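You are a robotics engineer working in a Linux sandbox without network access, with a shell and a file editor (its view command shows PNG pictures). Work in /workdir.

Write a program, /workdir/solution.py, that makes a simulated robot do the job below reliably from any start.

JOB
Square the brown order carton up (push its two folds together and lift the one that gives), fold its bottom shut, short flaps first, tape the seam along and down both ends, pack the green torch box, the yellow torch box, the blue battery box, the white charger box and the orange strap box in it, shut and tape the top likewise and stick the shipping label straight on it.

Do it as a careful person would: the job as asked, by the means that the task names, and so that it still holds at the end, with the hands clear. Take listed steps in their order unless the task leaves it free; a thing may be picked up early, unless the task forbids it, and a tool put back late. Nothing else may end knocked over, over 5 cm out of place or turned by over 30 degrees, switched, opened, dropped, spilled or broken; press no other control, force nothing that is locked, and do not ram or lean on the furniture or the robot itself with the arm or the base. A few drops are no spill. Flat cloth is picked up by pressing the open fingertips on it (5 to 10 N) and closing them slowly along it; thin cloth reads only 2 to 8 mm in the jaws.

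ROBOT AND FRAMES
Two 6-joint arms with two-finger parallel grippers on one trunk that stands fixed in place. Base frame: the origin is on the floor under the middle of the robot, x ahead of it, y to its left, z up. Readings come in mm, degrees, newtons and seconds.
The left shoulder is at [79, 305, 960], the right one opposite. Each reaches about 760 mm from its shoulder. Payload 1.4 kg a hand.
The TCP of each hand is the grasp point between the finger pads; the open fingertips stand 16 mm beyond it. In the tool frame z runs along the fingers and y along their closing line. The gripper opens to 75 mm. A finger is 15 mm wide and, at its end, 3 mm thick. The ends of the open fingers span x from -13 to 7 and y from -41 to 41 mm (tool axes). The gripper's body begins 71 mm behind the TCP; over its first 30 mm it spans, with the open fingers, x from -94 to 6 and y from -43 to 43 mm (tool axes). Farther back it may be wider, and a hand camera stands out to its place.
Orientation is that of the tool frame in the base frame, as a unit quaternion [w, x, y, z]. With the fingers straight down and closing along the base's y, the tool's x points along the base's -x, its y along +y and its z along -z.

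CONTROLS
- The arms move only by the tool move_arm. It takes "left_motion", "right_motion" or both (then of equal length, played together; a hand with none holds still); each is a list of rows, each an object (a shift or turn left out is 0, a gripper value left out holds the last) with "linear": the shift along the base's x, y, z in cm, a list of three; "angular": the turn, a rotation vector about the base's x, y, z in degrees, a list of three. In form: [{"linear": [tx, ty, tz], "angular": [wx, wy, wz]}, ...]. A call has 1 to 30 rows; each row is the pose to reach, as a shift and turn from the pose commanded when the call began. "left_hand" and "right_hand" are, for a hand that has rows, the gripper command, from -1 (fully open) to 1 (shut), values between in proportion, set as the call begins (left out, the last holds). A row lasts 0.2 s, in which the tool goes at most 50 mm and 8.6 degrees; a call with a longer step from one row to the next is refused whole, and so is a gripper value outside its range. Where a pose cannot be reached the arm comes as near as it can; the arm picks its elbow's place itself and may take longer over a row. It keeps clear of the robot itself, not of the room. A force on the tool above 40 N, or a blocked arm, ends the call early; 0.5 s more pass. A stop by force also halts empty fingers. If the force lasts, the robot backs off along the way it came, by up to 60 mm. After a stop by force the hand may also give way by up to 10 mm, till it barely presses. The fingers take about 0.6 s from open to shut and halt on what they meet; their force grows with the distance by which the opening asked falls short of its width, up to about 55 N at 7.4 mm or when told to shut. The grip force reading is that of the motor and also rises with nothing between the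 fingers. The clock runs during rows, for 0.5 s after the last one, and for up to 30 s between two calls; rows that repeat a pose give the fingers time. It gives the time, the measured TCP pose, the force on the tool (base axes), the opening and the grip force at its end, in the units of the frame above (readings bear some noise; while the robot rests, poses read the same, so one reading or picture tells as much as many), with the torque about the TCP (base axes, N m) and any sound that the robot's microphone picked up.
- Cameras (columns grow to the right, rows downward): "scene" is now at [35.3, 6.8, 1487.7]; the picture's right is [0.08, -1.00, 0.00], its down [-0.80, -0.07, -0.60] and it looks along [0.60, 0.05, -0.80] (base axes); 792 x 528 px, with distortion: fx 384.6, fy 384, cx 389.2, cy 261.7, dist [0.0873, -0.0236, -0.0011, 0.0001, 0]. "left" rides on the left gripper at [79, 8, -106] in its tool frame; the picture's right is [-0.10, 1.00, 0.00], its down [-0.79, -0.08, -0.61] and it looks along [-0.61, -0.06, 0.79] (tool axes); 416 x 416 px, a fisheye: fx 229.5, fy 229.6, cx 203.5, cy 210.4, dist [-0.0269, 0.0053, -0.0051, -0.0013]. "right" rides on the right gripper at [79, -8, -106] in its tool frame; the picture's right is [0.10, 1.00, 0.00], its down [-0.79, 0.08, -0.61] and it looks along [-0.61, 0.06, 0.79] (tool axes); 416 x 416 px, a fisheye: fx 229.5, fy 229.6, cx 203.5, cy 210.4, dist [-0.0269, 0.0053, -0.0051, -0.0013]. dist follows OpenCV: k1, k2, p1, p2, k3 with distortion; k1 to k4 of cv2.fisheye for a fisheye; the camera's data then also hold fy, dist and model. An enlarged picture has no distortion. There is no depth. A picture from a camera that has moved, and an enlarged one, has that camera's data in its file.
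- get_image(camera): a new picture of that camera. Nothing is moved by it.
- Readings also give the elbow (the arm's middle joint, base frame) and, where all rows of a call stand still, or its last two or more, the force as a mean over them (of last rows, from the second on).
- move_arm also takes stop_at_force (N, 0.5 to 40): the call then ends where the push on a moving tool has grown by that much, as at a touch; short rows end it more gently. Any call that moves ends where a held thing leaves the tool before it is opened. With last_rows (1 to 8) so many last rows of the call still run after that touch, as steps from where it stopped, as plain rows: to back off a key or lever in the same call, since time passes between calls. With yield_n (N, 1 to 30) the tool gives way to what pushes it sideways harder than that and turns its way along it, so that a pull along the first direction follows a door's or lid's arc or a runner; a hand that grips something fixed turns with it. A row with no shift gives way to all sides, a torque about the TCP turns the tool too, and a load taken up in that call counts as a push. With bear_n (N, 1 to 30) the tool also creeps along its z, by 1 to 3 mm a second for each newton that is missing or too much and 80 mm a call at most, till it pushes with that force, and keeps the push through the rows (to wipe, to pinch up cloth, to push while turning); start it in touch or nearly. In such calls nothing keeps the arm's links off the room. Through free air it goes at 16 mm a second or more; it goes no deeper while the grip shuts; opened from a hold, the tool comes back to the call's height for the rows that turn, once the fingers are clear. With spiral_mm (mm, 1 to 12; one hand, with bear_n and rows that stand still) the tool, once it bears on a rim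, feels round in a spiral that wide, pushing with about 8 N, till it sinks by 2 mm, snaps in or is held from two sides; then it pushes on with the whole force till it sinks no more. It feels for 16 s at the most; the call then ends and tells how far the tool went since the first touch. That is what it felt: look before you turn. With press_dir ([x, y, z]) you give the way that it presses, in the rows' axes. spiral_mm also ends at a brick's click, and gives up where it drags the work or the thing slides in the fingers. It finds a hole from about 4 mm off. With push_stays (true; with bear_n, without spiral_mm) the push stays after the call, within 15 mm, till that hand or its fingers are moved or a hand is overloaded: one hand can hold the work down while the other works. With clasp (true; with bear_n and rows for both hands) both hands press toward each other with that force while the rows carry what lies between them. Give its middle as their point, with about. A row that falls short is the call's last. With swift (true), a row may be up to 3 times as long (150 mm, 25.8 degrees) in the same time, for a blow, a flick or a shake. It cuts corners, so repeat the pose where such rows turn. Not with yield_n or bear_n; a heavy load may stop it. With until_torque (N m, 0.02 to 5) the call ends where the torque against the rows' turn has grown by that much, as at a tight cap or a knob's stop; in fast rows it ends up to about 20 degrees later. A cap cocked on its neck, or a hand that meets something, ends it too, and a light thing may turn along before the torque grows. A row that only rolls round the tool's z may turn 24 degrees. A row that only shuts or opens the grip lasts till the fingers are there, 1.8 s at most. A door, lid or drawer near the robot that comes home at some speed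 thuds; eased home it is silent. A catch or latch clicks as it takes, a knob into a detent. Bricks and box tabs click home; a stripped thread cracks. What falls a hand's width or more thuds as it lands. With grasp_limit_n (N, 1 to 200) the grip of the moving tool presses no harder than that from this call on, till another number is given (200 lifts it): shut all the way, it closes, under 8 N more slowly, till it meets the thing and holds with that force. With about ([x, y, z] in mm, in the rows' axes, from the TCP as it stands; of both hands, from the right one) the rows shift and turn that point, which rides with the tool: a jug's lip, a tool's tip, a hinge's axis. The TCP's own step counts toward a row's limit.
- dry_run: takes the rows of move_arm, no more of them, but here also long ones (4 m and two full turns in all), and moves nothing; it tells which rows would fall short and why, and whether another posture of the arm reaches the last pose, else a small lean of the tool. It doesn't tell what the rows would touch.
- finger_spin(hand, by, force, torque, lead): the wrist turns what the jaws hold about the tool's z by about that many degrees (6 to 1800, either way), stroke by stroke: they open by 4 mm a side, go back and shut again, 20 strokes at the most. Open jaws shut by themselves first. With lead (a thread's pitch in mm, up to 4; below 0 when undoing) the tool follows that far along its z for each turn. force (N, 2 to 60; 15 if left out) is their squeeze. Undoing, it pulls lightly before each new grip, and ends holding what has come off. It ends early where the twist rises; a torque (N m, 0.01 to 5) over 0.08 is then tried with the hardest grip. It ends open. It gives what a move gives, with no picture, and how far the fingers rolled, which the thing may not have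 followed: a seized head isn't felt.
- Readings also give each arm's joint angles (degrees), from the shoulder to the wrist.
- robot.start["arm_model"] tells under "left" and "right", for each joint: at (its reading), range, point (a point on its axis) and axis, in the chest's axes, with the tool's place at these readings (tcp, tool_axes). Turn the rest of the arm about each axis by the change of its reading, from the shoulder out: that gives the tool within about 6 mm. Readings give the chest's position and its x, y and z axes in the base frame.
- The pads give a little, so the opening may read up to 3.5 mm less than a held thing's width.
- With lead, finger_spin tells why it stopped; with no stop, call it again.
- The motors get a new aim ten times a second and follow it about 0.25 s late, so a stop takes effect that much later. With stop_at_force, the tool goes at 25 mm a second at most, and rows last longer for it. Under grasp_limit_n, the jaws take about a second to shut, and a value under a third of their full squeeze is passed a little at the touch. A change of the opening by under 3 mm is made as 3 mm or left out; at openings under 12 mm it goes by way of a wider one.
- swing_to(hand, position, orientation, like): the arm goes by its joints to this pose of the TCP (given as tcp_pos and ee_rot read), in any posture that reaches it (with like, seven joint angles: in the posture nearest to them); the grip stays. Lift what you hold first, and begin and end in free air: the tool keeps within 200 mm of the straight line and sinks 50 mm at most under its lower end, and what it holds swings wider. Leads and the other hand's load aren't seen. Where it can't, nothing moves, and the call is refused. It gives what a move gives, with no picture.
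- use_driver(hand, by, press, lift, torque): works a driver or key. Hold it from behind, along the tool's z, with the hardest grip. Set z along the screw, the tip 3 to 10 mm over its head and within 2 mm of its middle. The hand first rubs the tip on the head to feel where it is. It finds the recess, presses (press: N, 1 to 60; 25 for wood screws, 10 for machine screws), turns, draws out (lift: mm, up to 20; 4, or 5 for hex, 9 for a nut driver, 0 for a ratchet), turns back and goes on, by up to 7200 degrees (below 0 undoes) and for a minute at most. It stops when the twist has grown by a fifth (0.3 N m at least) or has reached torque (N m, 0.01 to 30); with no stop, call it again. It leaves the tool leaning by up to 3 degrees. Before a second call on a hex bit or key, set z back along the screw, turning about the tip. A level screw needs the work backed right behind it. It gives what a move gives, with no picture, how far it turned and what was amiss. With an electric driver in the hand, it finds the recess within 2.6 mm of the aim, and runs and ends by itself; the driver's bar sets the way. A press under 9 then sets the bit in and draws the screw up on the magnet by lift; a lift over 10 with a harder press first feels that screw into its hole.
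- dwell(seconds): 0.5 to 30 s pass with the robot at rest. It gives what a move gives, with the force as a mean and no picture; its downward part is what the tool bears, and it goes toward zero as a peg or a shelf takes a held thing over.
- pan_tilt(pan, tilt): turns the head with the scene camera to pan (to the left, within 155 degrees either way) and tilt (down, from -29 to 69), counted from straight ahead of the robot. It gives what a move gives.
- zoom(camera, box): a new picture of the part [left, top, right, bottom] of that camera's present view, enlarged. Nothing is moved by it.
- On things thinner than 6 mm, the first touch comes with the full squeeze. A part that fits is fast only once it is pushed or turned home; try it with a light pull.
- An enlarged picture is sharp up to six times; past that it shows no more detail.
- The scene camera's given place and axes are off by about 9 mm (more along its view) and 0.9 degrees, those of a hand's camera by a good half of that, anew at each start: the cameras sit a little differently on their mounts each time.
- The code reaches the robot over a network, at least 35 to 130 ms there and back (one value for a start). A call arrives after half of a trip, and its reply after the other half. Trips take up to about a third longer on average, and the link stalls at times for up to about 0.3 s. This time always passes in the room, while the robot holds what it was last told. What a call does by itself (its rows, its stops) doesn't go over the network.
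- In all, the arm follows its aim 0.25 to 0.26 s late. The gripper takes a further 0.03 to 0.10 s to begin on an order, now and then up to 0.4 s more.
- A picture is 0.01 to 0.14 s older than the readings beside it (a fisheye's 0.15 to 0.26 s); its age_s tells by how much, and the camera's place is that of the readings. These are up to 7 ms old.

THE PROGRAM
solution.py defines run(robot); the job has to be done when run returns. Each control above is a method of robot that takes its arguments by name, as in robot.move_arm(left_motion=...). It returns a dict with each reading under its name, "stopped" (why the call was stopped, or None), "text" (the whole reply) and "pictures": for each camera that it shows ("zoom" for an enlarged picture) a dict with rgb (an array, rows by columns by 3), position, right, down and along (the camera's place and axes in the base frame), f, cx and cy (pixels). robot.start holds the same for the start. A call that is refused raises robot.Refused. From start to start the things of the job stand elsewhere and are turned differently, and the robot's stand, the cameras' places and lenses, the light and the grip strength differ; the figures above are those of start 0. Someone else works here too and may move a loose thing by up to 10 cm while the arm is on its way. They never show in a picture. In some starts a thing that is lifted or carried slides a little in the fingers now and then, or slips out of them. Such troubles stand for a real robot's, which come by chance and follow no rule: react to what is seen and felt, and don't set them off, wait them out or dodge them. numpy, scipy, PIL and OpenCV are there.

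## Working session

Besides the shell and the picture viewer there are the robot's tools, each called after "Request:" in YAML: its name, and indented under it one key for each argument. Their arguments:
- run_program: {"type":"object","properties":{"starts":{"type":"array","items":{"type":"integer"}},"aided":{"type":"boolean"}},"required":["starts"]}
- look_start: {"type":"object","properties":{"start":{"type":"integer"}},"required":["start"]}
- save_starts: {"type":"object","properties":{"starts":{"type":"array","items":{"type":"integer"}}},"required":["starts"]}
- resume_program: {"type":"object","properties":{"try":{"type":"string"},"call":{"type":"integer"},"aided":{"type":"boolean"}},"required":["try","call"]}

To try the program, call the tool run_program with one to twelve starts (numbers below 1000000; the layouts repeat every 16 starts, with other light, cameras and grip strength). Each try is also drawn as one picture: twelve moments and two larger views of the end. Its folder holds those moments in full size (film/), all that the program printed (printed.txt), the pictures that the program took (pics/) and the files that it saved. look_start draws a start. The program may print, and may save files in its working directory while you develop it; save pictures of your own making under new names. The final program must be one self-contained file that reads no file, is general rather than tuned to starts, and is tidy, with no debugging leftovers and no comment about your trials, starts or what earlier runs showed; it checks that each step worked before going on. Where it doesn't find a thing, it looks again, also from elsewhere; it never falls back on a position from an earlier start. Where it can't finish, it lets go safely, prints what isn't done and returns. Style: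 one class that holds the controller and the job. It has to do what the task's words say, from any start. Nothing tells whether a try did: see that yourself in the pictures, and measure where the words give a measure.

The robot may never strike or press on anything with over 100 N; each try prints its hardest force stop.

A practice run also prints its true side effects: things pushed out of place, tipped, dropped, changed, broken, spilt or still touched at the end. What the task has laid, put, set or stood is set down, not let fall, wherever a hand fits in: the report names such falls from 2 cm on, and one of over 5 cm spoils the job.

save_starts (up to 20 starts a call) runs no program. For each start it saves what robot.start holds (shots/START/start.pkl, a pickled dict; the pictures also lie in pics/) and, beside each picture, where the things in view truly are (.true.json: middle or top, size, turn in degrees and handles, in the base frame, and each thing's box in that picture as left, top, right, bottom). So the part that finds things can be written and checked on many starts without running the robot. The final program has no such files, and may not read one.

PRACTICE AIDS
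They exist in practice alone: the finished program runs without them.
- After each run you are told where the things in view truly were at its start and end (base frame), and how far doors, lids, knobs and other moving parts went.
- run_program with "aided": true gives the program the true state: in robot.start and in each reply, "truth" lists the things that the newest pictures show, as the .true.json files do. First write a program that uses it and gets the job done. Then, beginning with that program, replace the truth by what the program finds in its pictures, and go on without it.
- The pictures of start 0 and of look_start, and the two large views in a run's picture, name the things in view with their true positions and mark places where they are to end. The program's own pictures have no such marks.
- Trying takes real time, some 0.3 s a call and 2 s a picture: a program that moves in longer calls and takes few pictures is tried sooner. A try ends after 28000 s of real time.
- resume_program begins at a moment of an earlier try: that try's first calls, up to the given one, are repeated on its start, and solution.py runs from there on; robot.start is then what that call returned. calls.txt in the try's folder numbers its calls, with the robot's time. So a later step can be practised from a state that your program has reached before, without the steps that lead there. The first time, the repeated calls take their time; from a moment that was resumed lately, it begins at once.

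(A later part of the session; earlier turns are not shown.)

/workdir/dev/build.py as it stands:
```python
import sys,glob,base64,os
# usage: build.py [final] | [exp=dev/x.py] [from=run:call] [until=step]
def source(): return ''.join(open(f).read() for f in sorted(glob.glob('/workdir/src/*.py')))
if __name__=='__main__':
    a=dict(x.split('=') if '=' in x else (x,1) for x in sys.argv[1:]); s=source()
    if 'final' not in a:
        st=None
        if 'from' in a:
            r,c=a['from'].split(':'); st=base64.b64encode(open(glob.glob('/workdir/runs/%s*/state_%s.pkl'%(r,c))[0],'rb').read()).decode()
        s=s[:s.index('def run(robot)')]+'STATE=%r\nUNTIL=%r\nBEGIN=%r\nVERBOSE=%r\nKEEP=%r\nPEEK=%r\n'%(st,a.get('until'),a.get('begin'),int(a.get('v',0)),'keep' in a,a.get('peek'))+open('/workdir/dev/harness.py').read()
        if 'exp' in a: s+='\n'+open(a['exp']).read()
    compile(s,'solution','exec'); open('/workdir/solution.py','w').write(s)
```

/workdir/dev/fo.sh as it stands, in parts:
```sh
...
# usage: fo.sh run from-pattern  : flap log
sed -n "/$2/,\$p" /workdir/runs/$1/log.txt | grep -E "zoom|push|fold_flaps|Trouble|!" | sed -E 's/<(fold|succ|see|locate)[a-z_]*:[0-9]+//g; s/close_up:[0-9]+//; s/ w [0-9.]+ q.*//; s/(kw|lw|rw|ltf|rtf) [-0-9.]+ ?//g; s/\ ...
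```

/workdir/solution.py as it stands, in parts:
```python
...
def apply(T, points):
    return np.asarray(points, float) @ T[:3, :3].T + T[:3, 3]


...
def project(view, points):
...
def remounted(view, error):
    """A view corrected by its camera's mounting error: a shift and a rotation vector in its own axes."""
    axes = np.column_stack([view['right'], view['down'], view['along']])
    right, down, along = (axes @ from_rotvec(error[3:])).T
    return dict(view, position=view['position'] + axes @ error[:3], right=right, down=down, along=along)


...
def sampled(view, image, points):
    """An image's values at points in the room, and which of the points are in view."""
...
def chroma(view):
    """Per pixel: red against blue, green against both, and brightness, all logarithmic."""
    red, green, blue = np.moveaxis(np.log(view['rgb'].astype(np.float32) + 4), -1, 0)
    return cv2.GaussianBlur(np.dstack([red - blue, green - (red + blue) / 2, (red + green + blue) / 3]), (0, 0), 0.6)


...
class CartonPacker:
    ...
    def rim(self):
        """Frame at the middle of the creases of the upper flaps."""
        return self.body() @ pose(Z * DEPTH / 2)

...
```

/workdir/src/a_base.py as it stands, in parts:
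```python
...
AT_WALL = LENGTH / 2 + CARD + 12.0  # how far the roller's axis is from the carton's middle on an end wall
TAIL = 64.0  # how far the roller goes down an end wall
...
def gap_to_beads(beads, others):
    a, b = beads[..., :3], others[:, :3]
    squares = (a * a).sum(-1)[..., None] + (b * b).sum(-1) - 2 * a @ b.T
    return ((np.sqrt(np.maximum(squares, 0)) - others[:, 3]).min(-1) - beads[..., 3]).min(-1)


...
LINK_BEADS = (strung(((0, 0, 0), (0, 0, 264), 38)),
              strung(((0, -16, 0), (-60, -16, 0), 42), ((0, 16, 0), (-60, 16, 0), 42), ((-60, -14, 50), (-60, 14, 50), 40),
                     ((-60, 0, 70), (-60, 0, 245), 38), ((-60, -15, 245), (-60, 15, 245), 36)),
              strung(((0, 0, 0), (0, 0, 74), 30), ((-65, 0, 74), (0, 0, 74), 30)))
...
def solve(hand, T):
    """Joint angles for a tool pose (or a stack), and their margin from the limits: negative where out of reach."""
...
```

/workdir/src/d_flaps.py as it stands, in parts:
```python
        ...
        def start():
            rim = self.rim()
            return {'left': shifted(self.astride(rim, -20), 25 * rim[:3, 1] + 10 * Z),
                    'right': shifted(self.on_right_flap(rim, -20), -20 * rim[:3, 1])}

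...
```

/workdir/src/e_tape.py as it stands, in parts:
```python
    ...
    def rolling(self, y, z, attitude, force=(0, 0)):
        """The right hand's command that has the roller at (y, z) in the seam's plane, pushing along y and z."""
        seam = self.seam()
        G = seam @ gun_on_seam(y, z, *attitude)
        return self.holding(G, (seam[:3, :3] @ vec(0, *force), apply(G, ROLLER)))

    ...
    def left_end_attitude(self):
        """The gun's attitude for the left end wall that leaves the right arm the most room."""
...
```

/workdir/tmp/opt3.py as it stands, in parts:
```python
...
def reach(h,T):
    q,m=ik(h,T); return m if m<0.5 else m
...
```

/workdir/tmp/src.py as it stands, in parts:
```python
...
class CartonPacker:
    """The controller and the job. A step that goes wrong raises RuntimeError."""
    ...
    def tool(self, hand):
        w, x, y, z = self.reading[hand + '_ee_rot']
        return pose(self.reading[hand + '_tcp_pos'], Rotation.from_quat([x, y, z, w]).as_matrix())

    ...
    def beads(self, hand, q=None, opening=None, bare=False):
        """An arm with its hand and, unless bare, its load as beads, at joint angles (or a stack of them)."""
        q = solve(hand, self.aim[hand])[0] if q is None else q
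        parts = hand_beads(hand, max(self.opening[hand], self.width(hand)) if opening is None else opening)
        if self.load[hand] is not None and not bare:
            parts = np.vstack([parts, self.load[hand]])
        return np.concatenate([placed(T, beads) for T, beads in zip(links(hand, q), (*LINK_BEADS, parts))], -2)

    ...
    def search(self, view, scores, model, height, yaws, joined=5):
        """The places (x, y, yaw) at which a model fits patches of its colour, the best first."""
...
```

View /workdir/tmp/s.png

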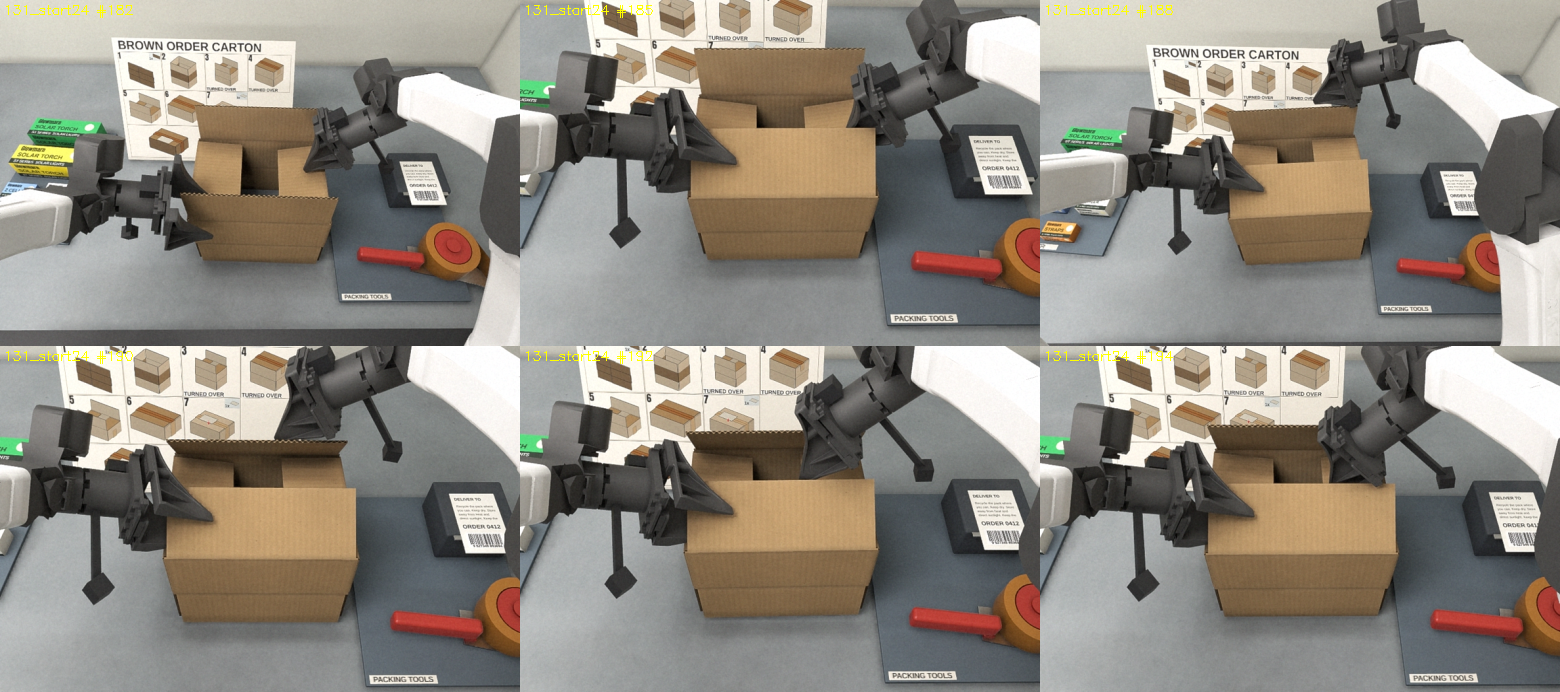

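```bash
cd /workdir && ls; git log --oneline 2>/dev/null | head; for r in 110 115 120 125 127; do for d in runs/${r}_*; do f=$(ls $d/*.py 2>/dev/null | head -1); [ -n "$f" ] && echo $f; done; done | head
```

```text
dev
pics
runs
shots
solution.py
src
start0
tmp
runs/110_start1/solution.py
runs/115_start2/solution.py
runs/120_start18/solution.py
runs/120_start20/solution.py
runs/120_start26/solution.py
runs/120_start30/solution.py
runs/125_start18/solution.py
runs/125_start20/solution.py
runs/125_start24/solution.py
runs/125_start31/solution.py
```

```bash
cd /workdir && sed -n '/def on_far_flap/,/def astride/p;/def on_near_flap/,/def spread_flaps/p' runs/125_start18/solution.py; for r in 120_start18 120_start20 120_start26 120_start30 125_start18 125_start20 125_start24 125_start31; do echo == $r; grep -E "push:" -A1 runs/$r/log.txt | grep -E "push|zoom" | head -24 | sed -E 's/<(fold|succ|see|locate)[a-z_]*:[0-9]+//g; s/close_up:[0-9]+//; s/ w [0-9.]+ q.*//; s/(kw|lw|rw|ltf|rtf|lbf|rbf) [-0-9.]+ ?//g; s/\.0\b//g; s/[][(),'"'"']//g; s/  +/ /g; s/push:[0-9]+//' | paste - - | cut -c1-150 | head -9; done
```

```text
    def on_far_flap(self, rim, angle, force=0.0, shove=0.0):
        inward, up = on_flap(angle, np.interp(angle, (70, 90), (72, 68)), 8)
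        tip = vec(WIDTH / 2 - inward, np.interp(angle, (30, 70), (-10, -40)), up)
        T = rim @ over_end('right', tip, np.interp(angle, (0, 60), (25, 45)), np.interp(angle, (0, 60), (10, 0)))
        return loaded('right', T, (rim[:3, :3] @ (into_flap(angle, -X) * force - shove * X), apply(rim, tip)))

    def astride(self, rim, angle, force=0.0, roll=0.0, pinch=0.0):
    def on_near_flap(self, rim, angle, force=0.0, shove=0.0, beyond=0.0, opening=40.0):
        """One left finger on the near flap; the other reaches across the seam, bears on the far flap and braces against the gun."""
        inward, up = on_flap(angle, np.interp(angle, (60, 85), (72, 69)), 7)
        tip = vec(inward - WIDTH / 2, 60, up)
        T = rim @ over_end('left', tip, np.interp(angle, (0, 60), (35, 40)), 0, 0, -opening / 2 - 1)
        return loaded('left', T, (rim[:3, :3] @ (into_flap(angle, X) * force + shove * X), apply(rim, tip)),
                      (-beyond * (Z + 0.3 * rim[:3, 1]), apply(rim, tip + (opening + 2) * X)))

    def fold_long_flap(self, hand, angle):
        """Follow the far flap down with the right hand, or the near one with the left.

        A finger that runs ahead of the flap slides to the crease, so each push starts from the angle reached.
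        """
        def push(*stage):
            self.go(**{hand: (self.on_near_flap if hand == 'left' else self.on_far_flap)(self.rim(), *stage)}, step=14, rest=2)
            self.see_carton()
            x, _, z = apply(inverse(self.rim()) @ self.tool(hand), (5, -self.width(hand) / 2, 16))
            return np.degrees(np.arctan2(WIDTH / 2 + SIDE[hand] * x, z)) + 4

        shove = 1.0
        for _ in range(9):
            wanted = angle + 19
            angle = push(wanted, 5.6, shove)
            if angle > 66 and push(90, 11) > 80:
                return
            shove += np.clip(0.1 * (wanted - angle), -0.8, 1.0)
        raise RuntimeError('a long flap does not go down')

    def spread_flaps(self):
== 120_start18
== 120_start20
== 120_start26
== 120_start30
== 125_start18
#111  r p 505.6 21.8 1003.1 lag -33.5 8. -11.6 F 6.6 -0.6 2.8	#112 zoom 357 41 888 -87 93 kbf 35.7 fbf 52.9 
#113  r p 496.7 18.4 996.2 lag -38.6 -13.6 -29.9 F 4.8 1.2 3.7	#114 zoom 354 42 886 -88 93 kbf 40.9 fbf 52.7 
#115  r p 468.2 6.6 980.5 lag -24.2 -8.4 -21.6 F 3.1 0. 4.1	#116 zoom 354 42 886 -88 93 kbf 68 fbf 52.7 
#117  r p 459.7 0.3 950.2 lag -8.6 -16.1 -22.5 F 2. 1.9 4.1	#118 zoom 355 42 885 -88 93 kbf 90 fbf 52.7 
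#119  r p 461.9 -0.3 946. lag -13. -29.6 -51.4 F -0.4 1.6 9.6	#120 zoom 358 42 883 -88 92 kbf 90.3 fbf 52.8 
#124  l p 428.6 115.7 990.9 lag 22.8 8.2 -2.4 F -4.9 -0.7 0.6	#125 zoom 357 45 879 -88 91 kbf 90.3 fbf 46.5 
#126  l p 440.7 116.2 970.6 lag 12.9 10.7 -16.5 F -2.3 -1.1 3.7	#127 zoom 357 45 879 -88 91 kbf 90.3 fbf 65.3 
#128  l p 449.2 119.2 941.9 lag -15.2 17.4 -37.5 F 0.8 -0.4 9.2	#129 zoom 357 45 879 -88 91 kbf 90.3 fbf 90.3 
== 125_start20
#115  r p 516.5 -50.6 1001.4 lag -19.3 8.4 -7.3 F 2.1 -1.3 2. 	#116 zoom 387 -24 879 -102 90 kbf -1.5 fbf -22.8 
#117  r p 491.2 -86.7 982. lag -25.2 -3.4 -26.7 F 3.4 -1.3 5. 	#118 zoom 386 -24 879 -102 90 kbf -1.4 fbf -17.5 
#119  r p 489.7 -94.9 969.8 lag -24.2 -5.9 -38. F 1.5 -1.1 7.3	#120 zoom 387 -24 879 -102 90 kbf -1.4 fbf -18.2 
#121  r p 492.5 -102. 958. lag -35.7 -12.2 -60.7 F 0.4 -3.1 12.6	#122 zoom 387 -24 879 -102 90 kbf -1.4 fbf -19.1 
#123  r p 492.6 -101.3 958.8 lag -30.5 0.8 -37. F 0.4 -3.7 9.1	#124 zoom 387 -24 879 -102 90 kbf -1.4 fbf -19.1 
#125  r p 493. -103.5 955.7 lag -36.4 -10.7 -58.4 F 1.1 -3.5 12.5	#126 zoom 388 -24 879 -102 90 kbf -1.4 fbf -19.1 
#130  l p 492.9 38.8 988.4 lag 4.3 -1.5 -4.4 F -2. 0.7 0.1	#131 zoom 479 31 880 -118 91 kbf -1.2 fbf -5.5 ftf -2.2 
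#131 Trouble the left arm does not reach that far reachable:273<rows_through:699<	#149  r p 564.5 -109.5 982.3 lag -0.7 1.3 3.7 F 0.5 -0.4 0.2
#150 zoom 504 -49 879 -123 90 kbf -1.5 fbf -5.4 	#151  r p 527.9 -156.8 895.5 lag 3.4 -12.8 -8.9 F -2.7 2.2 1.2
== 125_start24
#147 !  stopped in row 1 left hand: the held thing left the tool; the commanded pose is now the measured one	#148  r p 494. -42. 1003.1 lag -36. 9.8 -
#149 zoom 349 3 879 -97 91 kbf 32.9 fbf 53.9 	#150  r p 467.7 -45.4 989. lag -26.3 -7.4 -21.4 F 4.3 0.1 4.1
#151 zoom 349 3 879 -97 91 kbf 55.8 fbf 53.9 	#152  r p 447.3 -58.5 957.4 lag -9.7 -12.3 -14.9 F 3.1 1.3 3.7
#153 zoom 349 3 879 -97 91 kbf 80.7 fbf 53.9 	#154  r p 446. -62.3 941. lag -15.4 -23.1 -42. F 0.8 0.5 13. 
#155 zoom 350 3 879 -97 91 kbf 90.3 fbf 53.9 	#159  l p 433.7 69.5 976.4 lag 21.5 -1.1 10.2 F -3.7 1.7 2.8
#160 zoom 354 3 879 -97 91 kbf 90.3 fbf 53.8 	#161  l p 458.7 63.7 944.9 lag -3.6 5. -5.8 F -5.1 1. 3.4
#162 zoom 351 3 879 -97 91 kbf 90.3 fbf 87.5 	#163  l p 465.4 62. 939.3 lag -22.7 18.7 -38.8 F 0.5 0.9 11.5
#164 zoom 350 3 879 -97 91 kbf 90.3 fbf 90.3 	
== 125_start31
```

```bash
cd /workdir && for r in 130_start24 127_start16 127_start24 127_start20; do echo == $r; grep -E "push:" -A1 runs/$r/log.txt | grep -E "push.* p |zoom" | head -24 | sed -E 's/<(fold|succ|see|locate)[a-z_]*:[0-9]+//g; s/close_up:[0-9]+//; s/ w [0-9.]+//; s/(kw|lw|rw|ltf|rtf|lbf|rbf) [-0-9.]+ ?//g; s/\.0\b//g; s/[][(),'"'"']//g; s/  +/ /g; s/push:[0-9]+//' | cut -c1-100 | head -10; done; cat dev/picn.py | head -30; ls runs/131_start24/pics | sed -n '20,50p' | tr '\n' ' '
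```

```text
== 130_start24
#189  r p 504.6 -27.7 1000.5 lag -35.7 8.4 -7.4 F 6.7 -1.5 1.1 q 19 35 66 46 39 -47
#190 zoom 344 -2 884 -90 92 kbf 28.4 ktf 9.9 fbf 51.5 ftf -1 
#191  r p 486.9 -28.6 993.6 lag -41.3 -6.3 -18.2 F 6.6 1.4 3. q 22 34 65 53 45 -54
#192 zoom 343 -2 884 -90 92 kbf 43.8 ktf 9.8 fbf 51.6 ftf -1 
#193  r p 454.3 -43. 980.3 lag -20.8 -7.3 -19.5 F 2. 0. 4.5 q 23 33 68 61 48 -57
#194 zoom 344 -2 884 -90 92 kbf 66.9 fbf 51.5 ftf -1 
#195  r p 448.3 -55.6 941.3 lag -6.8 -6.7 -11. F 2.6 0.7 2.9 q 23 31 78 54 50 -60
#196 zoom 346 -3 885 -90 92 kbf 26.5 ktf 9.7 fbf 51.5 
#197  r p 449.5 -56.8 937.5 lag -11.6 -19.5 -36.9 F 2.9 2.1 10.1 q 22 31 78 53 51 -59
#198 zoom 347 -3 882 -90 92 kbf 26.2 ktf 11.5 fbf 52 
== 127_start16
#109  r p 493.4 -23.5 1000.6 lag -31.9 5.2 -7.7 F 3.2 -0.4 0.6 q 20 34 68 45 39 -46
#110 zoom 342 -4 880 -88 91 kbf 29.7 fbf 54.3 
#111  r p 483.6 -24.9 997.3 lag -41.9 -14.1 -27.4 F 3.2 1.4 2.7 q 23 34 64 55 46 -58
#112 zoom 340 -4 880 -89 90 kbf 35.3 fbf 54.3 
#113  r p 468.4 -30.1 986.4 lag -38.3 -15.6 -23.9 F 5.7 1.2 3.2 q 23 34 66 58 46 -60
#114 zoom 340 -4 880 -89 90 kbf 52.3 fbf 54.3 
#115  r p 444.5 -46.2 963.1 lag -18.9 -11.9 -19.1 F 3.4 1.3 3. q 23 31 74 58 48 -61
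#116 zoom 340 -4 880 -89 90 kbf 77.7 fbf 54.3 
#117  r p 446.1 -49. 943.2 lag -11.3 -23.6 -42.5 F 0.4 1.2 10.6 q 23 31 79 53 49 -61
#118 zoom 342 -4 879 -89 90 kbf 90.3 fbf 54.3 
== 127_start24
#166  r p 490. -5.5 990.8 lag -0.4 0.1 0.8 F 0.3 0.4 -0.4 q 22 38 62 48 39 -39
#167 zoom 359 4 887 -87 93 kbf -2.7 fbf 52.5 
#168  r p 459.3 -39. 953.5 lag -4.5 -1.5 -2.6 F 1.3 0.4 0. q 24 41 59 68 49 -62
#169 zoom 359 4 887 -87 93 kbf -2.7 fbf 52.6 
#170  r p 466. -40.4 934.3 lag -12.4 -17.1 -36. F 4.1 0.2 10. q 24 38 69 58 51 -61
#171 zoom 362 4 879 -87 91 kbf -2.7 fbf 53 
#175  l p 439.9 87.7 986.6 lag 13.7 5.9 0.6 F -1.7 0.1 3.8 q 17 14 97 37 46 -52
#176 zoom 392 27 879 -95 90 kbf -2.7 fbf 27.3 
#177  l p 465. 92.5 984.1 lag 40.2 15. -8.8 F -6.9 0.2 6.5 q 14 29 76 59 38 -67
#178 zoom 408 37 879 -99 91 kbf -2.7 fbf 28.5 
== 127_start20
import sys,glob,re,os
def pics_of(run):
    """call number -> picture file, for zoom and get_image calls"""
    d=glob.glob('/workdir/runs/%s*'%run)[0]; calls=[int(m.group(1)) for l in open(d+'/log.txt') for m in [re.match(r'#(\d+) (zoom|get_image)',l)] if m]
    files=[f for f in sorted(glob.glob(d+'/pics/*.png'),key=lambda f:int(os.path.basename(f).split('_')[0])) if not os.path.basename(f).startswith('000')]
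    return dict(zip(calls,files))
if __name__=='__main__':
    # picn.py cols width [crop=l,t,r,b] run:call ...
    import cv2,numpy as np
    cols,w=int(sys.argv[1]),int(sys.argv[2]); a=sys.argv[3:]; crop=None
    if a[0].startswith('crop'): crop=[int(x) for x in a.pop(0)[5:].split(',')]
    ims=[]
    for x in a:
        r,ns=x.split(':'); P=pics_of(r)
        for n in ns.split(','):
            n=min(k for k in P if k>=int(n)); im=cv2.imread(P[n])
            if crop: im=im[crop[1]:crop[3],crop[0]:crop[2]]
            im=cv2.resize(im,(w,w*2//3 if not crop and im.shape[0]<im.shape[1] else w*im.shape[0]//im.shape[1]),interpolation=cv2.INTER_AREA if w<im.shape[1] else cv2.INTER_CUBIC); cv2.putText(im,'%s #%d'%(r,n),(3,14),0,.45,(0,255,255),1); ims.append(im)
    ims+=[0*ims[0]]*(-len(ims)%cols); cv2.imwrite('/workdir/tmp/s.png',np.vstack([np.hstack(ims[i:i+cols]) for i in range(0,len(ims),cols)]))
208_zoom.png 210_zoom.json 210_zoom.png 212_zoom.json 212_zoom.png 215_zoom.json 215_zoom.png 217_zoom.json 217_zoom.png 219_zoom.json 219_zoom.png 221_zoom.json 221_zoom.png 222_zoom.json 222_zoom.png 224_zoom.json 224_zoom.png 228_zoom.json 228_zoom.png 230_zoom.json 230_zoom.png 232_zoom.json 232_zoom.png 234_zoom.json 234_zoom.png 236_zoom.json 236_zoom.png 238_zoom.json 238_zoom.png 240_zoom.json 240_zoom.png 
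```

```bash
cd /workdir && cat > dev/off.py <<'E'
# offline: state + picture of a call
import sys,glob,pickle,json,re,os
sys.path.insert(0,'/workdir/dev')
from build import source
exec(source())
np.set_printoptions(precision=2,suppress=True,linewidth=200)
def pics_of(run):
    d=glob.glob('/workdir/runs/%s*'%run)[0]; calls=[int(m.group(1)) for l in open(d+'/log.txt') for m in [re.match(r'#(\d+) (zoom|get_image)',l)] if m]
    files=[f for f in sorted(glob.glob(d+'/pics/*.png'),key=lambda f:int(os.path.basename(f).split('_')[0])) if not os.path.basename(f).startswith('000')]
    return calls,files
def load(run,call):
    c=CartonPacker.__new__(CartonPacker); vars(c).update(pickle.load(open('/workdir/runs/%s/state_%d.pkl'%(run,call),'rb'))); return c
E
for r in 131_start24 125_start18; do python3 - $r <<'E'
import sys; exec(open('dev/off.py').read())
c,f=pics_of(sys.argv[1]); print(len(c),len(f),c[:14],[os.path.basename(x)[:7] for x in f[:14]],c[-3:],f[-3:])
E
done; cat runs/131_start24/pics/$(ls runs/131_start24/pics | grep json | tail -2 | head -1); head -3 runs/131_start24/calls.txt | cut -c1-200;  tail -3 runs/131_start24/calls.txt | cut -c1-200
```

```text
25 27 [158, 160, 161, 163, 164, 166, 167, 169, 170, 172, 174, 176, 178, 180] ['193_zoo', '196_zoo', '198_zoo', '199_zoo', '201_zoo', '202_zoo', '204_zoo', '205_zoo', '207_zoo', '208_zoo', '210_zoo', '212_zoo', '215_zoo', '217_zoo'] [198, 200, 202] ['/workdir/runs/131_start24/pics/240_zoom.png', '/workdir/runs/131_start24/pics/242_zoom.png', '/workdir/runs/131_start24/pics/243_scene.png']
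61 62 [4, 6, 8, 10, 12, 14, 15, 16, 17, 18, 19, 20, 21, 22] ['005_sce', '007_sce', '009_sce', '011_sce', '013_sce', '015_sce', '016_sce', '017_sce', '018_zoo', '019_sce', '020_zoo', '021_sce', '022_zoo', '023_sce'] [158, 175, 176] ['/workdir/runs/125_start18/pics/205_zoom.png', '/workdir/runs/125_start18/pics/206_zoom.png', '/workdir/runs/125_start18/pics/207_scene.png']
{"position": [35.6, 0.1, 1488.0], "right": [-0.0001, -1.0, 0.0001], "down": [-0.7984, 0.0, -0.6022], "along": [0.6022, -0.0001, -0.7984], "f": 782.3, "cx": 384.2, "cy": 261.9, "age_s": 0.04}1 2.7 s move_arm
2 7.6 s move_arm
3 9.3 s pan_tilt
202 470.1 s zoom
203 470.3 s get_image
204 473.2 s pan_tilt
```

```bash
cd /workdir && python3 - <<'E'
s=open('dev/picn.py').read()
s=s.replace("    return dict(zip(calls,files))","    if 'KEEP=False' in open(d+'/solution.py').read(): files=files[:-1]\n    return dict(zip(calls[::-1],files[::-1]))")
open('dev/picn.py','w').write(s)
s=open('dev/off.py').read()
s=s[:s.index('def pics_of')]+'from picn import pics_of\n'+s[s.index('def load'):]+'''
def view_of(run,call,c):
    f=pics_of(run)[call]; j=json.load(open(f[:-3]+'json')); v={k:np.array(x) if isinstance(x,list) else x for k,x in j.items()}
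    v['rgb']=cv2.imread(f)[...,::-1].copy(); return remounted(v,c.mount)
'''
open('dev/off.py','w').write(s)
E
cat > tmp/f1.py <<'E'
exec(open('/workdir/dev/off.py').read())
ims=[]
for r,n in (('125_start18',120),('125_start24',155),('127_start16',118),('130_start24',198),('131_start24',192),('127_start24',171)):
    c=load(r,n); v=view_of(r,n,c); L=chroma(v)[...,2]; rim=c.rim(); im=v['rgb'].copy(); o=[]
    for xr,z in (((45,78),2),((-60,-20),2)):
        xs,ys=np.meshgrid(np.linspace(*xr,8),np.linspace(-15,20,8)); P=apply(rim,np.stack([xs,ys,np.full(xs.shape,z)],-1))
        val,_=sampled(v,L,P); o.append(np.percentile(val,(10,50,90)))
        for p in project(v,P).reshape(-1,2): cv2.circle(im,tuple(p.astype(int)),1,(0,255,0),-1)
    print(r,n,o); ims.append(cv2.resize(im[...,::-1],(520,347)))
cv2.imwrite('/workdir/tmp/s.png',np.vstack([np.hstack(ims[:3]),np.hstack(ims[3:])]))
E
python3 tmp/f1.py
```

```text
125_start18 120 [array([4.77, 4.79, 4.82]), array([4.8 , 4.84, 4.86])]
125_start24 155 [array([4.8 , 4.82, 4.84]), array([4.89, 4.92, 4.95])]
127_start16 118 [array([4.92, 4.95, 4.98]), array([4.95, 4.98, 5.01])]
130_start24 198 [array([4.14, 4.25, 4.32]), array([5.02, 5.05, 5.07])]
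131_start24 192 [array([4.29, 4.35, 4.39]), array([5.03, 5.05, 5.08])]
127_start24 171 [array([4.02, 4.22, 4.31]), array([4.86, 4.89, 4.93])]
```

```bash
cd /workdir && grep -hE "out of reach" runs/1[0-3]*/log.txt | sed -E 's/^#[0-9]+ //' | cut -c1-330 | sort | uniq | head -14; grep -n -B12 -A6 "out of reach" runs/127_start16/log.txt | grep -vE "zoom|see_carton" | head -40 | cut -c1-200
```

```text
! back_off:821<let_go:1919 ['right hand out of reach, approached as far as the arm can: row 2 (row 2: the arm would meet the other arm; short by 10.0 mm and 0.0 degrees)']
! back_off:821<let_go:1919 ['right hand out of reach, approached as far as the arm can: row 2 (row 2: the arm would meet the other arm; short by 11.0 mm and 0.0 degrees)']
! back_off:821<let_go:1919 ['right hand out of reach, approached as far as the arm can: row 2 (row 2: the arm would meet the other arm; short by 4.0 mm and 0.0 degrees)']
! back_off:821<let_go:1919 ['right hand out of reach, approached as far as the arm can: row 2 (row 2: the arm would meet the other arm; short by 7.0 mm and 0.0 degrees)']
! back_off:821<let_go:1919 ['right hand out of reach, approached as far as the arm can: row 5 (row 5: the arm would meet the other arm; short by 8.0 mm and 0.0 degrees)']
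! feel_down:729<pop:1124 ["right hand out of reach, approached as far as the arm can: row 6 (row 6: the arm would meet the robot's body; short by 11.0 mm and 0.0 degrees)"]
! feel_down:729<pop:1124 ["right hand out of reach, approached as far as the arm can: row 6 (row 6: the arm would meet the robot's body; short by 12.0 mm and 0.0 degrees)"]
! fold_flaps:1325<succeeds:1893 ['right hand out of reach, approached as far as the arm can: row 10 (row 10: joint 4 at its end (1 is at the shoulder); short by 13.0 mm and 1.0 degrees)']
! fold_flaps:1325<succeeds:1893 ['right hand out of reach, approached as far as the arm can: row 11 (row 11: joint 4 at its end (1 is at the shoulder); short by 24.0 mm and 3.0 degrees)']
! roll:1404<_roll:1946 ['right hand out of reach, approached as far as the arm can: row 4 (row 4: the arm is stretched; short by 6.0 mm and 2.0 degrees)', 'the right forearm leant on something, up to 7 N']
! roll:1406<_roll:1949 ['right hand out of reach, approached as far as the arm can: row 8 (row 8: joint 4 at its end (1 is at the shoulder); short by 7.0 mm and 3.0 degrees)']
! roll:1468<_roll:2057 ['right hand out of reach, approached as far as the arm can: row 5 (row 5: the arm would meet the other arm; short by 6.0 mm and 0.0 degrees)']
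FAILED RuntimeError('right hand out of reach, approached as far as the arm can') play:648<play:1879<go:682<roll:1404<_roll:1946<tape_left_end:1492
FAILED RuntimeError('right hand out of reach, approached as far as the arm can') play:650<play:1882<go:684<roll:1406<_roll:1949<main:1973
221-#151 ! roll:1468<_roll:2057 ['heard: rip']
222-#151 roll:1468<_roll:2057 r p [ 393.4  207.2 1058.5] lag [-1.7  2.5 13. ] F [-0.5 -1.8  0. ] w 21.9 q [ 70  42  89 -51 133 -68]
223-#151 ROLL (50, 12) (0, -5.5) -> [-3.9 48.  -1.8] ['rip']
225-#152 ROLL sight [  9.  -10.6   3.5] ('centre err', array([ 1.2, -8.6,  9.3]), -75.0, -75, 91, 91)
226-#153 ! roll:1468<_roll:2057 ['heard: rip, rip']
227-#153 roll:1468<_roll:2057 r p [ 382.1  268.3 1059.3] lag [-3.7  3.  -5.8] F [-0.5 -1.8  1.3] w 21.9 q [ 73  54  68 -44 134 -70]
228-#153 ROLL (110, 12) (1, -6.5) -> [  1.2 114.   12.5] ['rip', 'rip']
231-#155 travel:807<tape_seam:1598 l p [410.3 -16.9 969.8] lag [ 0.1 -0.  -2.4] F [-0.5  0.2  0.4] w 0.0 q [ 47  16  97  24 107  18]
232-#156 tape_seam:1599<succeeds:1932 l p [416.   -2.  939.2] lag [-41.6  34.1 -60.5] F [-0.4  0.1 10.7] w 0.0 q [ 46  17 102  19 110  17]
233:#157 ! roll:1468<_roll:2057 ['right hand out of reach, approached as far as the arm can: row 5 (row 5: the arm would meet the other arm; short by 6.0 mm and 0.0 degrees)']
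234:#157 Trouble ('right hand out of reach, approached as far as the arm can') roll:1468<_roll:2057<tape_left_end:1554<tape_seam:1600
235-#158 back_off:821<let_go:1919 l p [392.8  13.7 943.5] lag [ 24.8 -16.6  42.2] F [ 1.1 -1.3  1.6] w 0.0 q [ 46  17  97  33 108  17]
236:#159 ! back_off:821<let_go:1919 ['right hand out of reach, approached as far as the arm can: row 5 (row 5: the arm would meet the other arm; short by 8.0 mm and 0.0 degrees)']
237-#160 back_off:821<let_go:1919 l p [376.1  30.8 967.8] lag [ 17.6 -17.9  21.5] F [-0.7 -0.5 -1.1] w 0.0 q [ 46  17  90  47 108  17]
238:#161 ! back_off:821<let_go:1919 ['right hand out of reach, approached as far as the arm can: row 2 (row 2: the arm would meet the other arm; short by 4.0 mm and 0.0 degrees)']
239-#162 back_off:821<let_go:1919 l p [376.1  30.5 977.7] lag [-0.   0.3  0.1] F [-0.6 -0.2 -0.6] w 0.0 q [ 46  17  88  49 108  17]
240:#163 ! back_off:821<let_go:1919 ['right hand out of reach, approached as far as the arm can: row 2 (row 2: the arm would meet the other arm; short by 7.0 mm and 0.0 degrees)']
241-#164 back_off:821<let_go:1919 l p [376.1  30.5 977.8] lag [0. 0. 0.] F [ 0.6 -0.5 -1. ] w 0.0 q [ 46  17  88  49 108  17]
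242:#165 ! back_off:821<let_go:1919 ['right hand out of reach, approached as far as the arm can: row 2 (row 2: the arm would meet the other arm; short by 10.0 mm and 0.0 degrees)']
243-#166 back_off:821<let_go:1919 l p [376.2  30.4 977.9] lag [-0.1  0.1  0. ] F [-0.4 -0.9 -1.1] w 0.0 q [ 46  17  88  49 108  17]
244:#167 ! back_off:821<let_go:1919 ['right hand out of reach, approached as far as the arm can: row 2 (row 2: the arm would meet the other arm; short by 11.0 mm and 0.0 degrees)']
245-#168 back_off:821<let_go:1919 l p [376.2  30.4 978. ] lag [ 0.   0.  -0.1] F [ 0.2 -0.6 -0.6] w 0.0 q [ 46  17  88  49 108  17]
246:#169 ! back_off:821<let_go:1919 ['right hand out of reach, approached as far as the arm can: row 2 (row 2: the arm would meet the other arm; short by 11.0 mm and 0.0 degrees)']
247-#170 back_off:821<let_go:1919 l p [376.2  30.4 978.1] lag [ 0.   0.  -0.1] F [ 0.1 -1.1 -0.7] w 0.0 q [ 46  17  88  49 108  17]
248:#171 ! back_off:821<let_go:1919 ['right hand out of reach, approached as far as the arm can: row 2 (row 2: the arm would meet the other arm; short by 10.0 mm and 0.0 degrees)']
249-#171 END step 5 t=345 cpu=35
```

```bash
cd /workdir && cat > dev/e84.py <<'E'
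def main(c):
    r=c.robot
    def mv(d,n):
        x=r.move_arm(left_motion=[{'linear':(np.array(d)*(i+1)/n/10).tolist()} for i in range(n)]+[{'linear':(np.array(d)/10).tolist()}]*2)
        print(x['left_tcp_pos'],x['stopped'],[(k,v) for k,v in x.items() if 'reach' in k])
    print(r.start['left_tcp_pos'])
    mv((0,0,60),3); mv((330,0,0),12); mv((-330,0,0),12)
    x=r.dry_run(left_motion=[{'linear':[0,-40,0]}],right_motion=[{'linear':[0,0,0]}]); print({k:v for k,v in x.items() if k not in('truth','pictures') and not k.startswith(('left_','right_','chest'))})
    x=r.dry_run(left_motion=[{'linear':[0,0,1]}],right_motion=[{'linear':[0,0,0]}]); print({k:v for k,v in x.items() if k not in('truth','pictures') and not k.startswith(('left_','right_','chest'))})
E
python3 dev/build.py exp=dev/e84.py keep; cat tmp/t5.py
```

```text
exec(open('dev/layouts.py').read())
_p=CartonPacker.left_end_attitude
def pf(c):
    t=time.time(); a=_p(c); c.info=(a,"%.1fs"%(time.time()-t)); return a
CartonPacker.left_end_attitude=pf
def one(s):
    out=[]
    for lower in (OPEN,SHUT):
        c=Ideal(s); c.set_gun(c.ready_place()); c.lying=False; c.shear=90.; c.lower=lower; c.set_carton(c.work_place()); c.info=()
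        if lower==SHUT:
            for k in GOODS: del c.solids[k]
        attempt(c,c.fold_flaps); r=c.report(); c.skip=('gun','tools board'); gun_step(c,c.tape_seam)
        out.append(' '.join(map(str,(s,c.place,*c.info,r,'|',c.report(10)))))
    return '\n'.join(out)
from multiprocessing import Pool
for o in Pool(2).imap(one,[int(a) for a in sys.argv[1:]] or range(16)): print(o,flush=True)
```

Request:
run_program:
  starts: [0]
  aided: true

```text
start 0: the program ran to its end; ended at 4 s after 5 calls; force stops 0; side effects: none; picture: runs/132_start0/film.png
truly, at the start (base frame, mm): green torch box middle [663.0, 458.0, 776.0], turned -79.0 degrees; brown order carton inside top [474.0, 135.0, 833.0], turned -100.0 degrees; yellow torch box middle [575.0, 441.0, 776.0], turned -79.0 degrees; blue battery box middle [486.0, 476.0, 759.0], turned -79.0 degrees; white charger box middle [506.0, 374.0, 765.0], turned -79.0 degrees; orange strap box middle [427.0, 412.0, 760.0], turned -79.0 degrees; shipping label middle [631.0, -421.0, 823.0], turned -92.0 degrees; brown order carton back bottom flap middle [393.0, -33.0, 752.0], turned to 0.0 degrees (shut 90.0, open 0.0); brown order carton back wall middle [485.0, -49.0, 752.0], turned to 178.0 degrees (shut 90.0, open 0.0); brown order carton front bottom flap middle [423.0, 144.0, 742.0], turned to 0.0 degrees (shut 90.0, open 0.0); order board middle [545.0, 435.0, 744.0], turned -79.0 degrees; brown order carton left bottom flap middle [433.0, 178.0, 749.0], turned to 0.0 degrees (shut 90.0, open 0.0); brown order carton left wall middle [522.0, 163.0, 749.0], turned to 2.0 degrees (shut 90.0, open 0.0); brown order carton back top flap middle [578.0, -65.0, 752.0], turned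 to 0.0 degrees (shut 90.0, open 0.0); brown order carton front top flap middle [608.0, 112.0, 742.0], turned to 0.0 degrees (shut 90.0, open 0.0); brown order carton left top flap middle [610.0, 148.0, 749.0], turned to 0.0 degrees (shut 90.0, open 0.0)
truly, at the end (base frame, mm): green torch box middle [663.0, 458.0, 776.0], turned -79.0 degrees; brown order carton inside top [474.0, 135.0, 833.0], turned -100.0 degrees; yellow torch box middle [575.0, 441.0, 776.0], turned -79.0 degrees; blue battery box middle [486.0, 476.0, 759.0], turned -79.0 degrees; white charger box middle [506.0, 374.0, 765.0], turned -79.0 degrees; orange strap box middle [427.0, 412.0, 760.0], turned -79.0 degrees; shipping label middle [631.0, -421.0, 823.0], turned -92.0 degrees; brown order carton back bottom flap middle [393.0, -33.0, 752.0], turned to 0.0 degrees (shut 90.0, open 0.0); brown order carton back wall middle [485.0, -49.0, 752.0], turned to 178.0 degrees (shut 90.0, open 0.0); brown order carton front bottom flap middle [423.0, 144.0, 742.0], turned to 0.0 degrees (shut 90.0, open 0.0); brown order carton left bottom flap middle [433.0, 178.0, 749.0], turned to 0.0 degrees (shut 90.0, open 0.0); brown order carton left wall middle [522.0, 163.0, 749.0], turned to 2.0 degrees (shut 90.0, open 0.0); brown order carton back top flap middle [578.0, -65.0, 752.0], turned to 0.0 degrees (shut 90.0, open 0.0); brown order carton front top flap middle [608.0, 112.0, 742.0], turned to 0.0 degrees (shut 90.0, open 0.0); brown order carton left top flap middle [610.0, 148.0, 749.0], turned to 0.0 degrees (shut 90.0, open 0.0)
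truly, parts that move: brown order carton back bottom flap turns from 90 (shut) to 0 (open) degrees: 0 at the start, 0 to 0 on the way, 0 at the end; brown order carton back wall turns from 90 (shut) to 0 (open) degrees: 178 at the start, 178 to 178 on the way, 178 at the end; brown order carton front bottom flap turns from 90 (shut) to 0 (open) degrees: 0 at the start, 0 to 0 on the way, 0 at the end; brown order carton left bottom flap turns from 90 (shut) to 0 (open) degrees: 0 at the start, 0 to 0 on the way, 0 at the end; brown order carton left wall turns from 90 (shut) to 0 (open) degrees: 2 at the start, 2 to 2 on the way, 2 at the end; brown order carton back top flap turns from 90 (shut) to 0 (open) degrees: 0 at the start, 0 to 0 on the way, 0 at the end; brown order carton front top flap turns from 90 (shut) to 0 (open) degrees: 0 at the start, 0 to 0 on the way, 0 at the end; brown order carton left top flap turns from 90 (shut) to 0 (open) degrees: 0 at the start, 0 to 0 on the way, 0 at the end
[329.5, 389.3, 974.9]
[329.1, 388.7, 1027.0] None [('left hand out of reach, approached as far as the arm can', 'row 3 (row 3: joint 4 at its end (1 is at the shoulder); short by 8.0 mm and 0.0 degrees)')]
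[338.8, 389.6, 1025.7] None [('left hand out of reach, approached as far as the arm can', 'row 1 (row 1: joint 4 at its end (1 is at the shoulder); short by 18.0 mm and 0.0 degrees)')]
[191.1, 390.2, 1025.0] None [('left hand out of reach, approached as far as the arm can', 'row 6 (row 6: joint 4 at its end (1 is at the shoulder); short by 15.0 mm and 0.0 degrees)')]
{'stopped': None, 'text': 'left hand would fall short: row 1 (row 1: joint 4 at its end (1 is at the shoulder); short by 380.0 mm and 0.0 degrees; no clear posture reaches the last pose from here; it does with the tool turned by [-21.0, -21.0, 0.0] degrees about the base axes)', 'left hand would fall short': 'row 1 (row 1: joint 4 at its end (1 is at the shoulder); short by 380.0 mm and 0.0 degrees; no clear posture reaches the last pose from here; it does with the tool turned by [-21.0, -21.0, 0.0] degrees about the base axes)'}
{'stopped': None, 'text': 'left hand would fall short: row 1 (row 1: joint 4 at its end (1 is at the shoulder); short by 10.0 mm and 0.0 degrees; no clear posture reaches the last pose from here; it does with the tool turned by [15.0, 0.0, 0.0] degrees about the base axes)', 'left hand would fall short': 'row 1 (row 1: joint 4 at its end (1 is at the shoulder); short by 10.0 mm and 0.0 degrees; no clear posture reaches the last pose from here; it does with the tool turned by [15.0, 0.0, 0.0] degrees about the base axes)'}
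#0 END step 0 t=0 cpu=0
```

```bash
cd /workdir && cat dev/layouts.py | head -80; cat > tmp/c1.py <<'E'
exec(open('/workdir/dev/off.py').read())
for r in sorted(glob.glob('/workdir/runs/1[0-2][0-9]_*'))[-40:]:
    L=open(r+'/log.txt').read() if os.path.exists(r+'/log.txt') else ''
    m=re.search(r'#(\d+) ROLL \(141, -10\)|#(\d+) Trouble..right hand out of reach.*tape_left',L)
    for m in re.finditer(r'#(\d+) ROLL \((141, -10|140.5, -64.0)\)',L):
        n=int(m.group(1))
        try: c=load(os.path.basename(r),n)
        except Exception: continue
        g=lambda l,rr: gap_to_beads(c.beads('right',solve('right',rr)[0],bare=True),c.beads('left',solve('left',l)[0],0))
        print(os.path.basename(r),n,m.group(2),c.place,'cmd %.0f meas %.0f  Rcmd-Lmeas %.0f'%(g(c.aim['left'],c.aim['right']),g(c.tool('left'),c.tool('right')),g(c.tool('left'),c.aim['right'])))
c=load('127_start16',156); att=c.left_end_attitude(); print(att,c.place)
for st in ((128, 12, att,(1, -3.5)), (136, 10, att,(1, -2.5)), (141, 0, att,(0.5, -1.5)), (141, -10, att,(-0.5, -0.5)),(AT_WALL,-16,att,(-7,0)),(AT_WALL,-TAIL,att,(-7,-1.5))):
    R=c.beads('right',solve('right',c.rolling(*st))[0],bare=True); Lb=c.beads('left',solve('left',c.aim['left'])[0],0)
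    d=np.linalg.norm(R[:,None,:3]-Lb[None,:,:3],axis=-1)-R[:,None,3]-Lb[None,:,3]; i,j=np.unravel_index(d.argmin(),d.shape)
    print(st[:2],d.min(),i,R[i],j,Lb[j],gap_to_beads(R,c.beads('left',solve('left',c.tool('left'))[0],0)))
print([len(b) for b in LINK_BEADS])
E
python3 tmp/c1.py
```

```text
"""true layouts from shots -> a packer with ideal arms and no vision"""
exec(open('/workdir/dev/off.py').read())
def truth_of(s):
    t=[]
    for cam in ('scene','left','right'):
        u=json.load(open('/workdir/shots/%d/pics/000_%s.true.json'%(s,cam))); t+=u if isinstance(u,list) else u['things']
    return {x['name']:x for x in t}
LAY=[(515,127,-10),(390,179,7),(449,233,10),(529,130,0),(508,77,4),(439,130,19),(402,84,13),(435,132,9),(418,232,-5),(398,126,3),(502,228,12),(515,173,-1),(413,76,-11),(493,126,-5),(378,103,1),(336,176,-8)]
CARDS=json.load(open('/workdir/dev/cards.json')) if os.path.exists('/workdir/dev/cards.json') else {}
class Ideal(CartonPacker):
    def __init__(c,s):
        super().__init__(Fake()); c.robot.hook=c.check; c.opening={h:0 for h in HANDS}; T=truth_of(s); c.worst={}; c.skip=()
        l=T['shipping label']; L=c.poses['label']=level(*l['centre'][:2],wrap(l['yaw']+90,180),823); c.set_gun(L@pose((-67,155.5,-46))); c.poses['gun home']=c.poses['gun']
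        c.solids['feeder']=[solid(L,(26,0,-38),(114,116,76)),solid(L,(0,0,0),(*LABEL_SIZE,2))]
        for k in GOODS:
            t=[x for n,x in T.items() if n.startswith(k)][0]; c.poses[k]=level(*t['centre'][:2],t['yaw'],t['centre'][2]); c.solids[k]=[solid(c.poses[k],(0,0,0),GOODS[k])]
        g,y=c.poses['green'][:3,3],c.poses['yellow'][:3,3]; p=g+120*unit(y-g)
        c.poses['order board']=level(*p[:2],heading(c.poses['green'])); c.poses['tools board']=L@pose((-65,70,-83))
        for n,size in (('order board',(210,320,8)),('tools board',(340,270,8))): c.solids[n]=[solid(c.poses[n],(0,0,4),size)]
        c.solids['card']=[sign_solid(level(*CARDS.get(str(s),(LAY[s][0]+250,80,0))))]
        x,y,w=LAY[s]; c.set_carton((*apply(level(x,y,w),(0,-90,0))[:2],w)); c.head=dict(position=vec(35,0,1488))
    def check(c,hands):
        f=sys._getframe(3)
        while f.f_code.co_name in('call','send','play','go','go_both','grip','squeeze','roll','_roll'): f=f.f_back
        w=c.worst.setdefault('%s:%d'%(f.f_code.co_name,(f.f_back if f.f_code.co_name=='travel' else f).f_lineno),{})
        def low(k,v):
            if v<w.get(k,1e9): w[k]=v
        B={}
        for h in HANDS:
            q,m=solve(h,c.robot.T[h]); B[h]=c.beads(h,q,c.opening[h])
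            if h in hands:
                low('ik',m)
                for n,sol in c.solids.items():
                    if n not in c.skip and (n!='carton' or f.f_code.co_name=='travel'): low(n,gap_to_solids(B[h][UPPER_BEADS:]+(0,0,1000,0),[(shifted(T,1000*Z),s) for T,s in sol]))
        low('arms',gap_to_beads(B['left'],B['right'])-20)
    def report(c,limit=12):
        out='; '.join('%s: %s'%(n,' '.join('%s=%.0f'%kv for kv in w.items() if kv[1]<(5 if kv[0]=='ik' else limit))) for n,w in c.worst.items() if any(v<(5 if k=='ik' else limit) for k,v in w.items())); c.worst={}; return out
for _n in dir(CartonPacker):
    if _n.startswith('see_'): setattr(Ideal,_n,lambda *a,**k:None)
Ideal.box_has_moved=lambda *a:False
def attempt(c,f,*a,**k):
    try: f(*a,**k)
    except RuntimeError as e:
        import traceback; c.worst['ERR %s %s'%(e,[(x.name,x.lineno) for x in traceback.extract_tb(e.__traceback__)[1:]])]={'ik':-99}
_w=CartonPacker.width
Ideal.width=lambda c,h:max(_w(c,h),getattr(c,'fakew',{}).get(h,0))
def gun_step(c,f,*a,**k):
    c.fakew={'right':23}; attempt(c,f,*a,**k); c.fakew={}
Ideal.sight_gun=lambda *a,**k:None
Ideal.tape_shows=lambda *a:True
def _roll(c,*st,**k):
    CartonPacker.roll(c,*st,**k); y,z=st[-1][:2]; return vec(0,y+5*(y<0),z),True
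Ideal.roll=_roll
107_start1 145 141, -10 [423.65   0.99  -1.42] cmd 21 meas 26  Rcmd-Lmeas 22
108_start1 145 141, -10 [423.73   0.81  -1.47] cmd 39 meas 46  Rcmd-Lmeas 45
112_start1 144 141, -10 [423.81   0.74  -1.43] cmd 26 meas 39  Rcmd-Lmeas 33
112_start1 146 140.5, -64.0 [423.81   0.74  -1.43] cmd 41 meas 51  Rcmd-Lmeas 53
113_start1 419 141, -10 [446.19   0.41  -0.01] cmd 28 meas 43  Rcmd-Lmeas 33
113_start1 421 140.5, -64.0 [446.19   0.41  -0.01] cmd 36 meas 57  Rcmd-Lmeas 44
125_start18 161 141, -10 [438.36  46.06   1.99] cmd 17 meas 29  Rcmd-Lmeas 26
125_start18 163 140.5, -64.0 [438.36  46.06   1.99] cmd 31 meas 40  Rcmd-Lmeas 41
125_start24 196 141, -10 [429.49  -9.49  -6.42] cmd 31 meas 49  Rcmd-Lmeas 46
125_start24 198 140.5, -64.0 [429.49  -9.49  -6.42] cmd 37 meas 55  Rcmd-Lmeas 48
[59. 11.  0.] [426.32  -1.86   1.74]
(128, 12) 18.51328422573647 28 [ 210.98  228.9  1139.18   30.  ] 11 [ 150.84  229.79 1206.82   42.  ] 29.823248120842877
(136, 10) 16.2858042692376 28 [ 210.34  235.3  1141.83   30.  ] 11 [ 150.84  229.79 1206.82   42.  ] 27.506936430467363
(141, 0) 21.335809191065593 28 [ 211.22  239.14 1135.92   30.  ] 6 [ 130.04  228.2  1171.56   38.  ] 30.53964268312764
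(141, -10) 25.28653054957968 28 [ 213.7   238.45 1129.08   30.  ] 5 [ 120.69  237.78 1136.3    38.  ] 33.56045009759312
(140.5, -16) 32.74861977778647 18 [ 184.1    89.99 1077.67   38.  ] 19 [ 262.89   92.   1152.6    38.  ] 47.06349778528589
(140.5, -64.0) 44.37389907760674 19 [ 195.66  126.29 1016.53   38.  ] 43 [253.79  80.96 939.85  24.  ] 53.29452455645608
[8, 16, 8]
```

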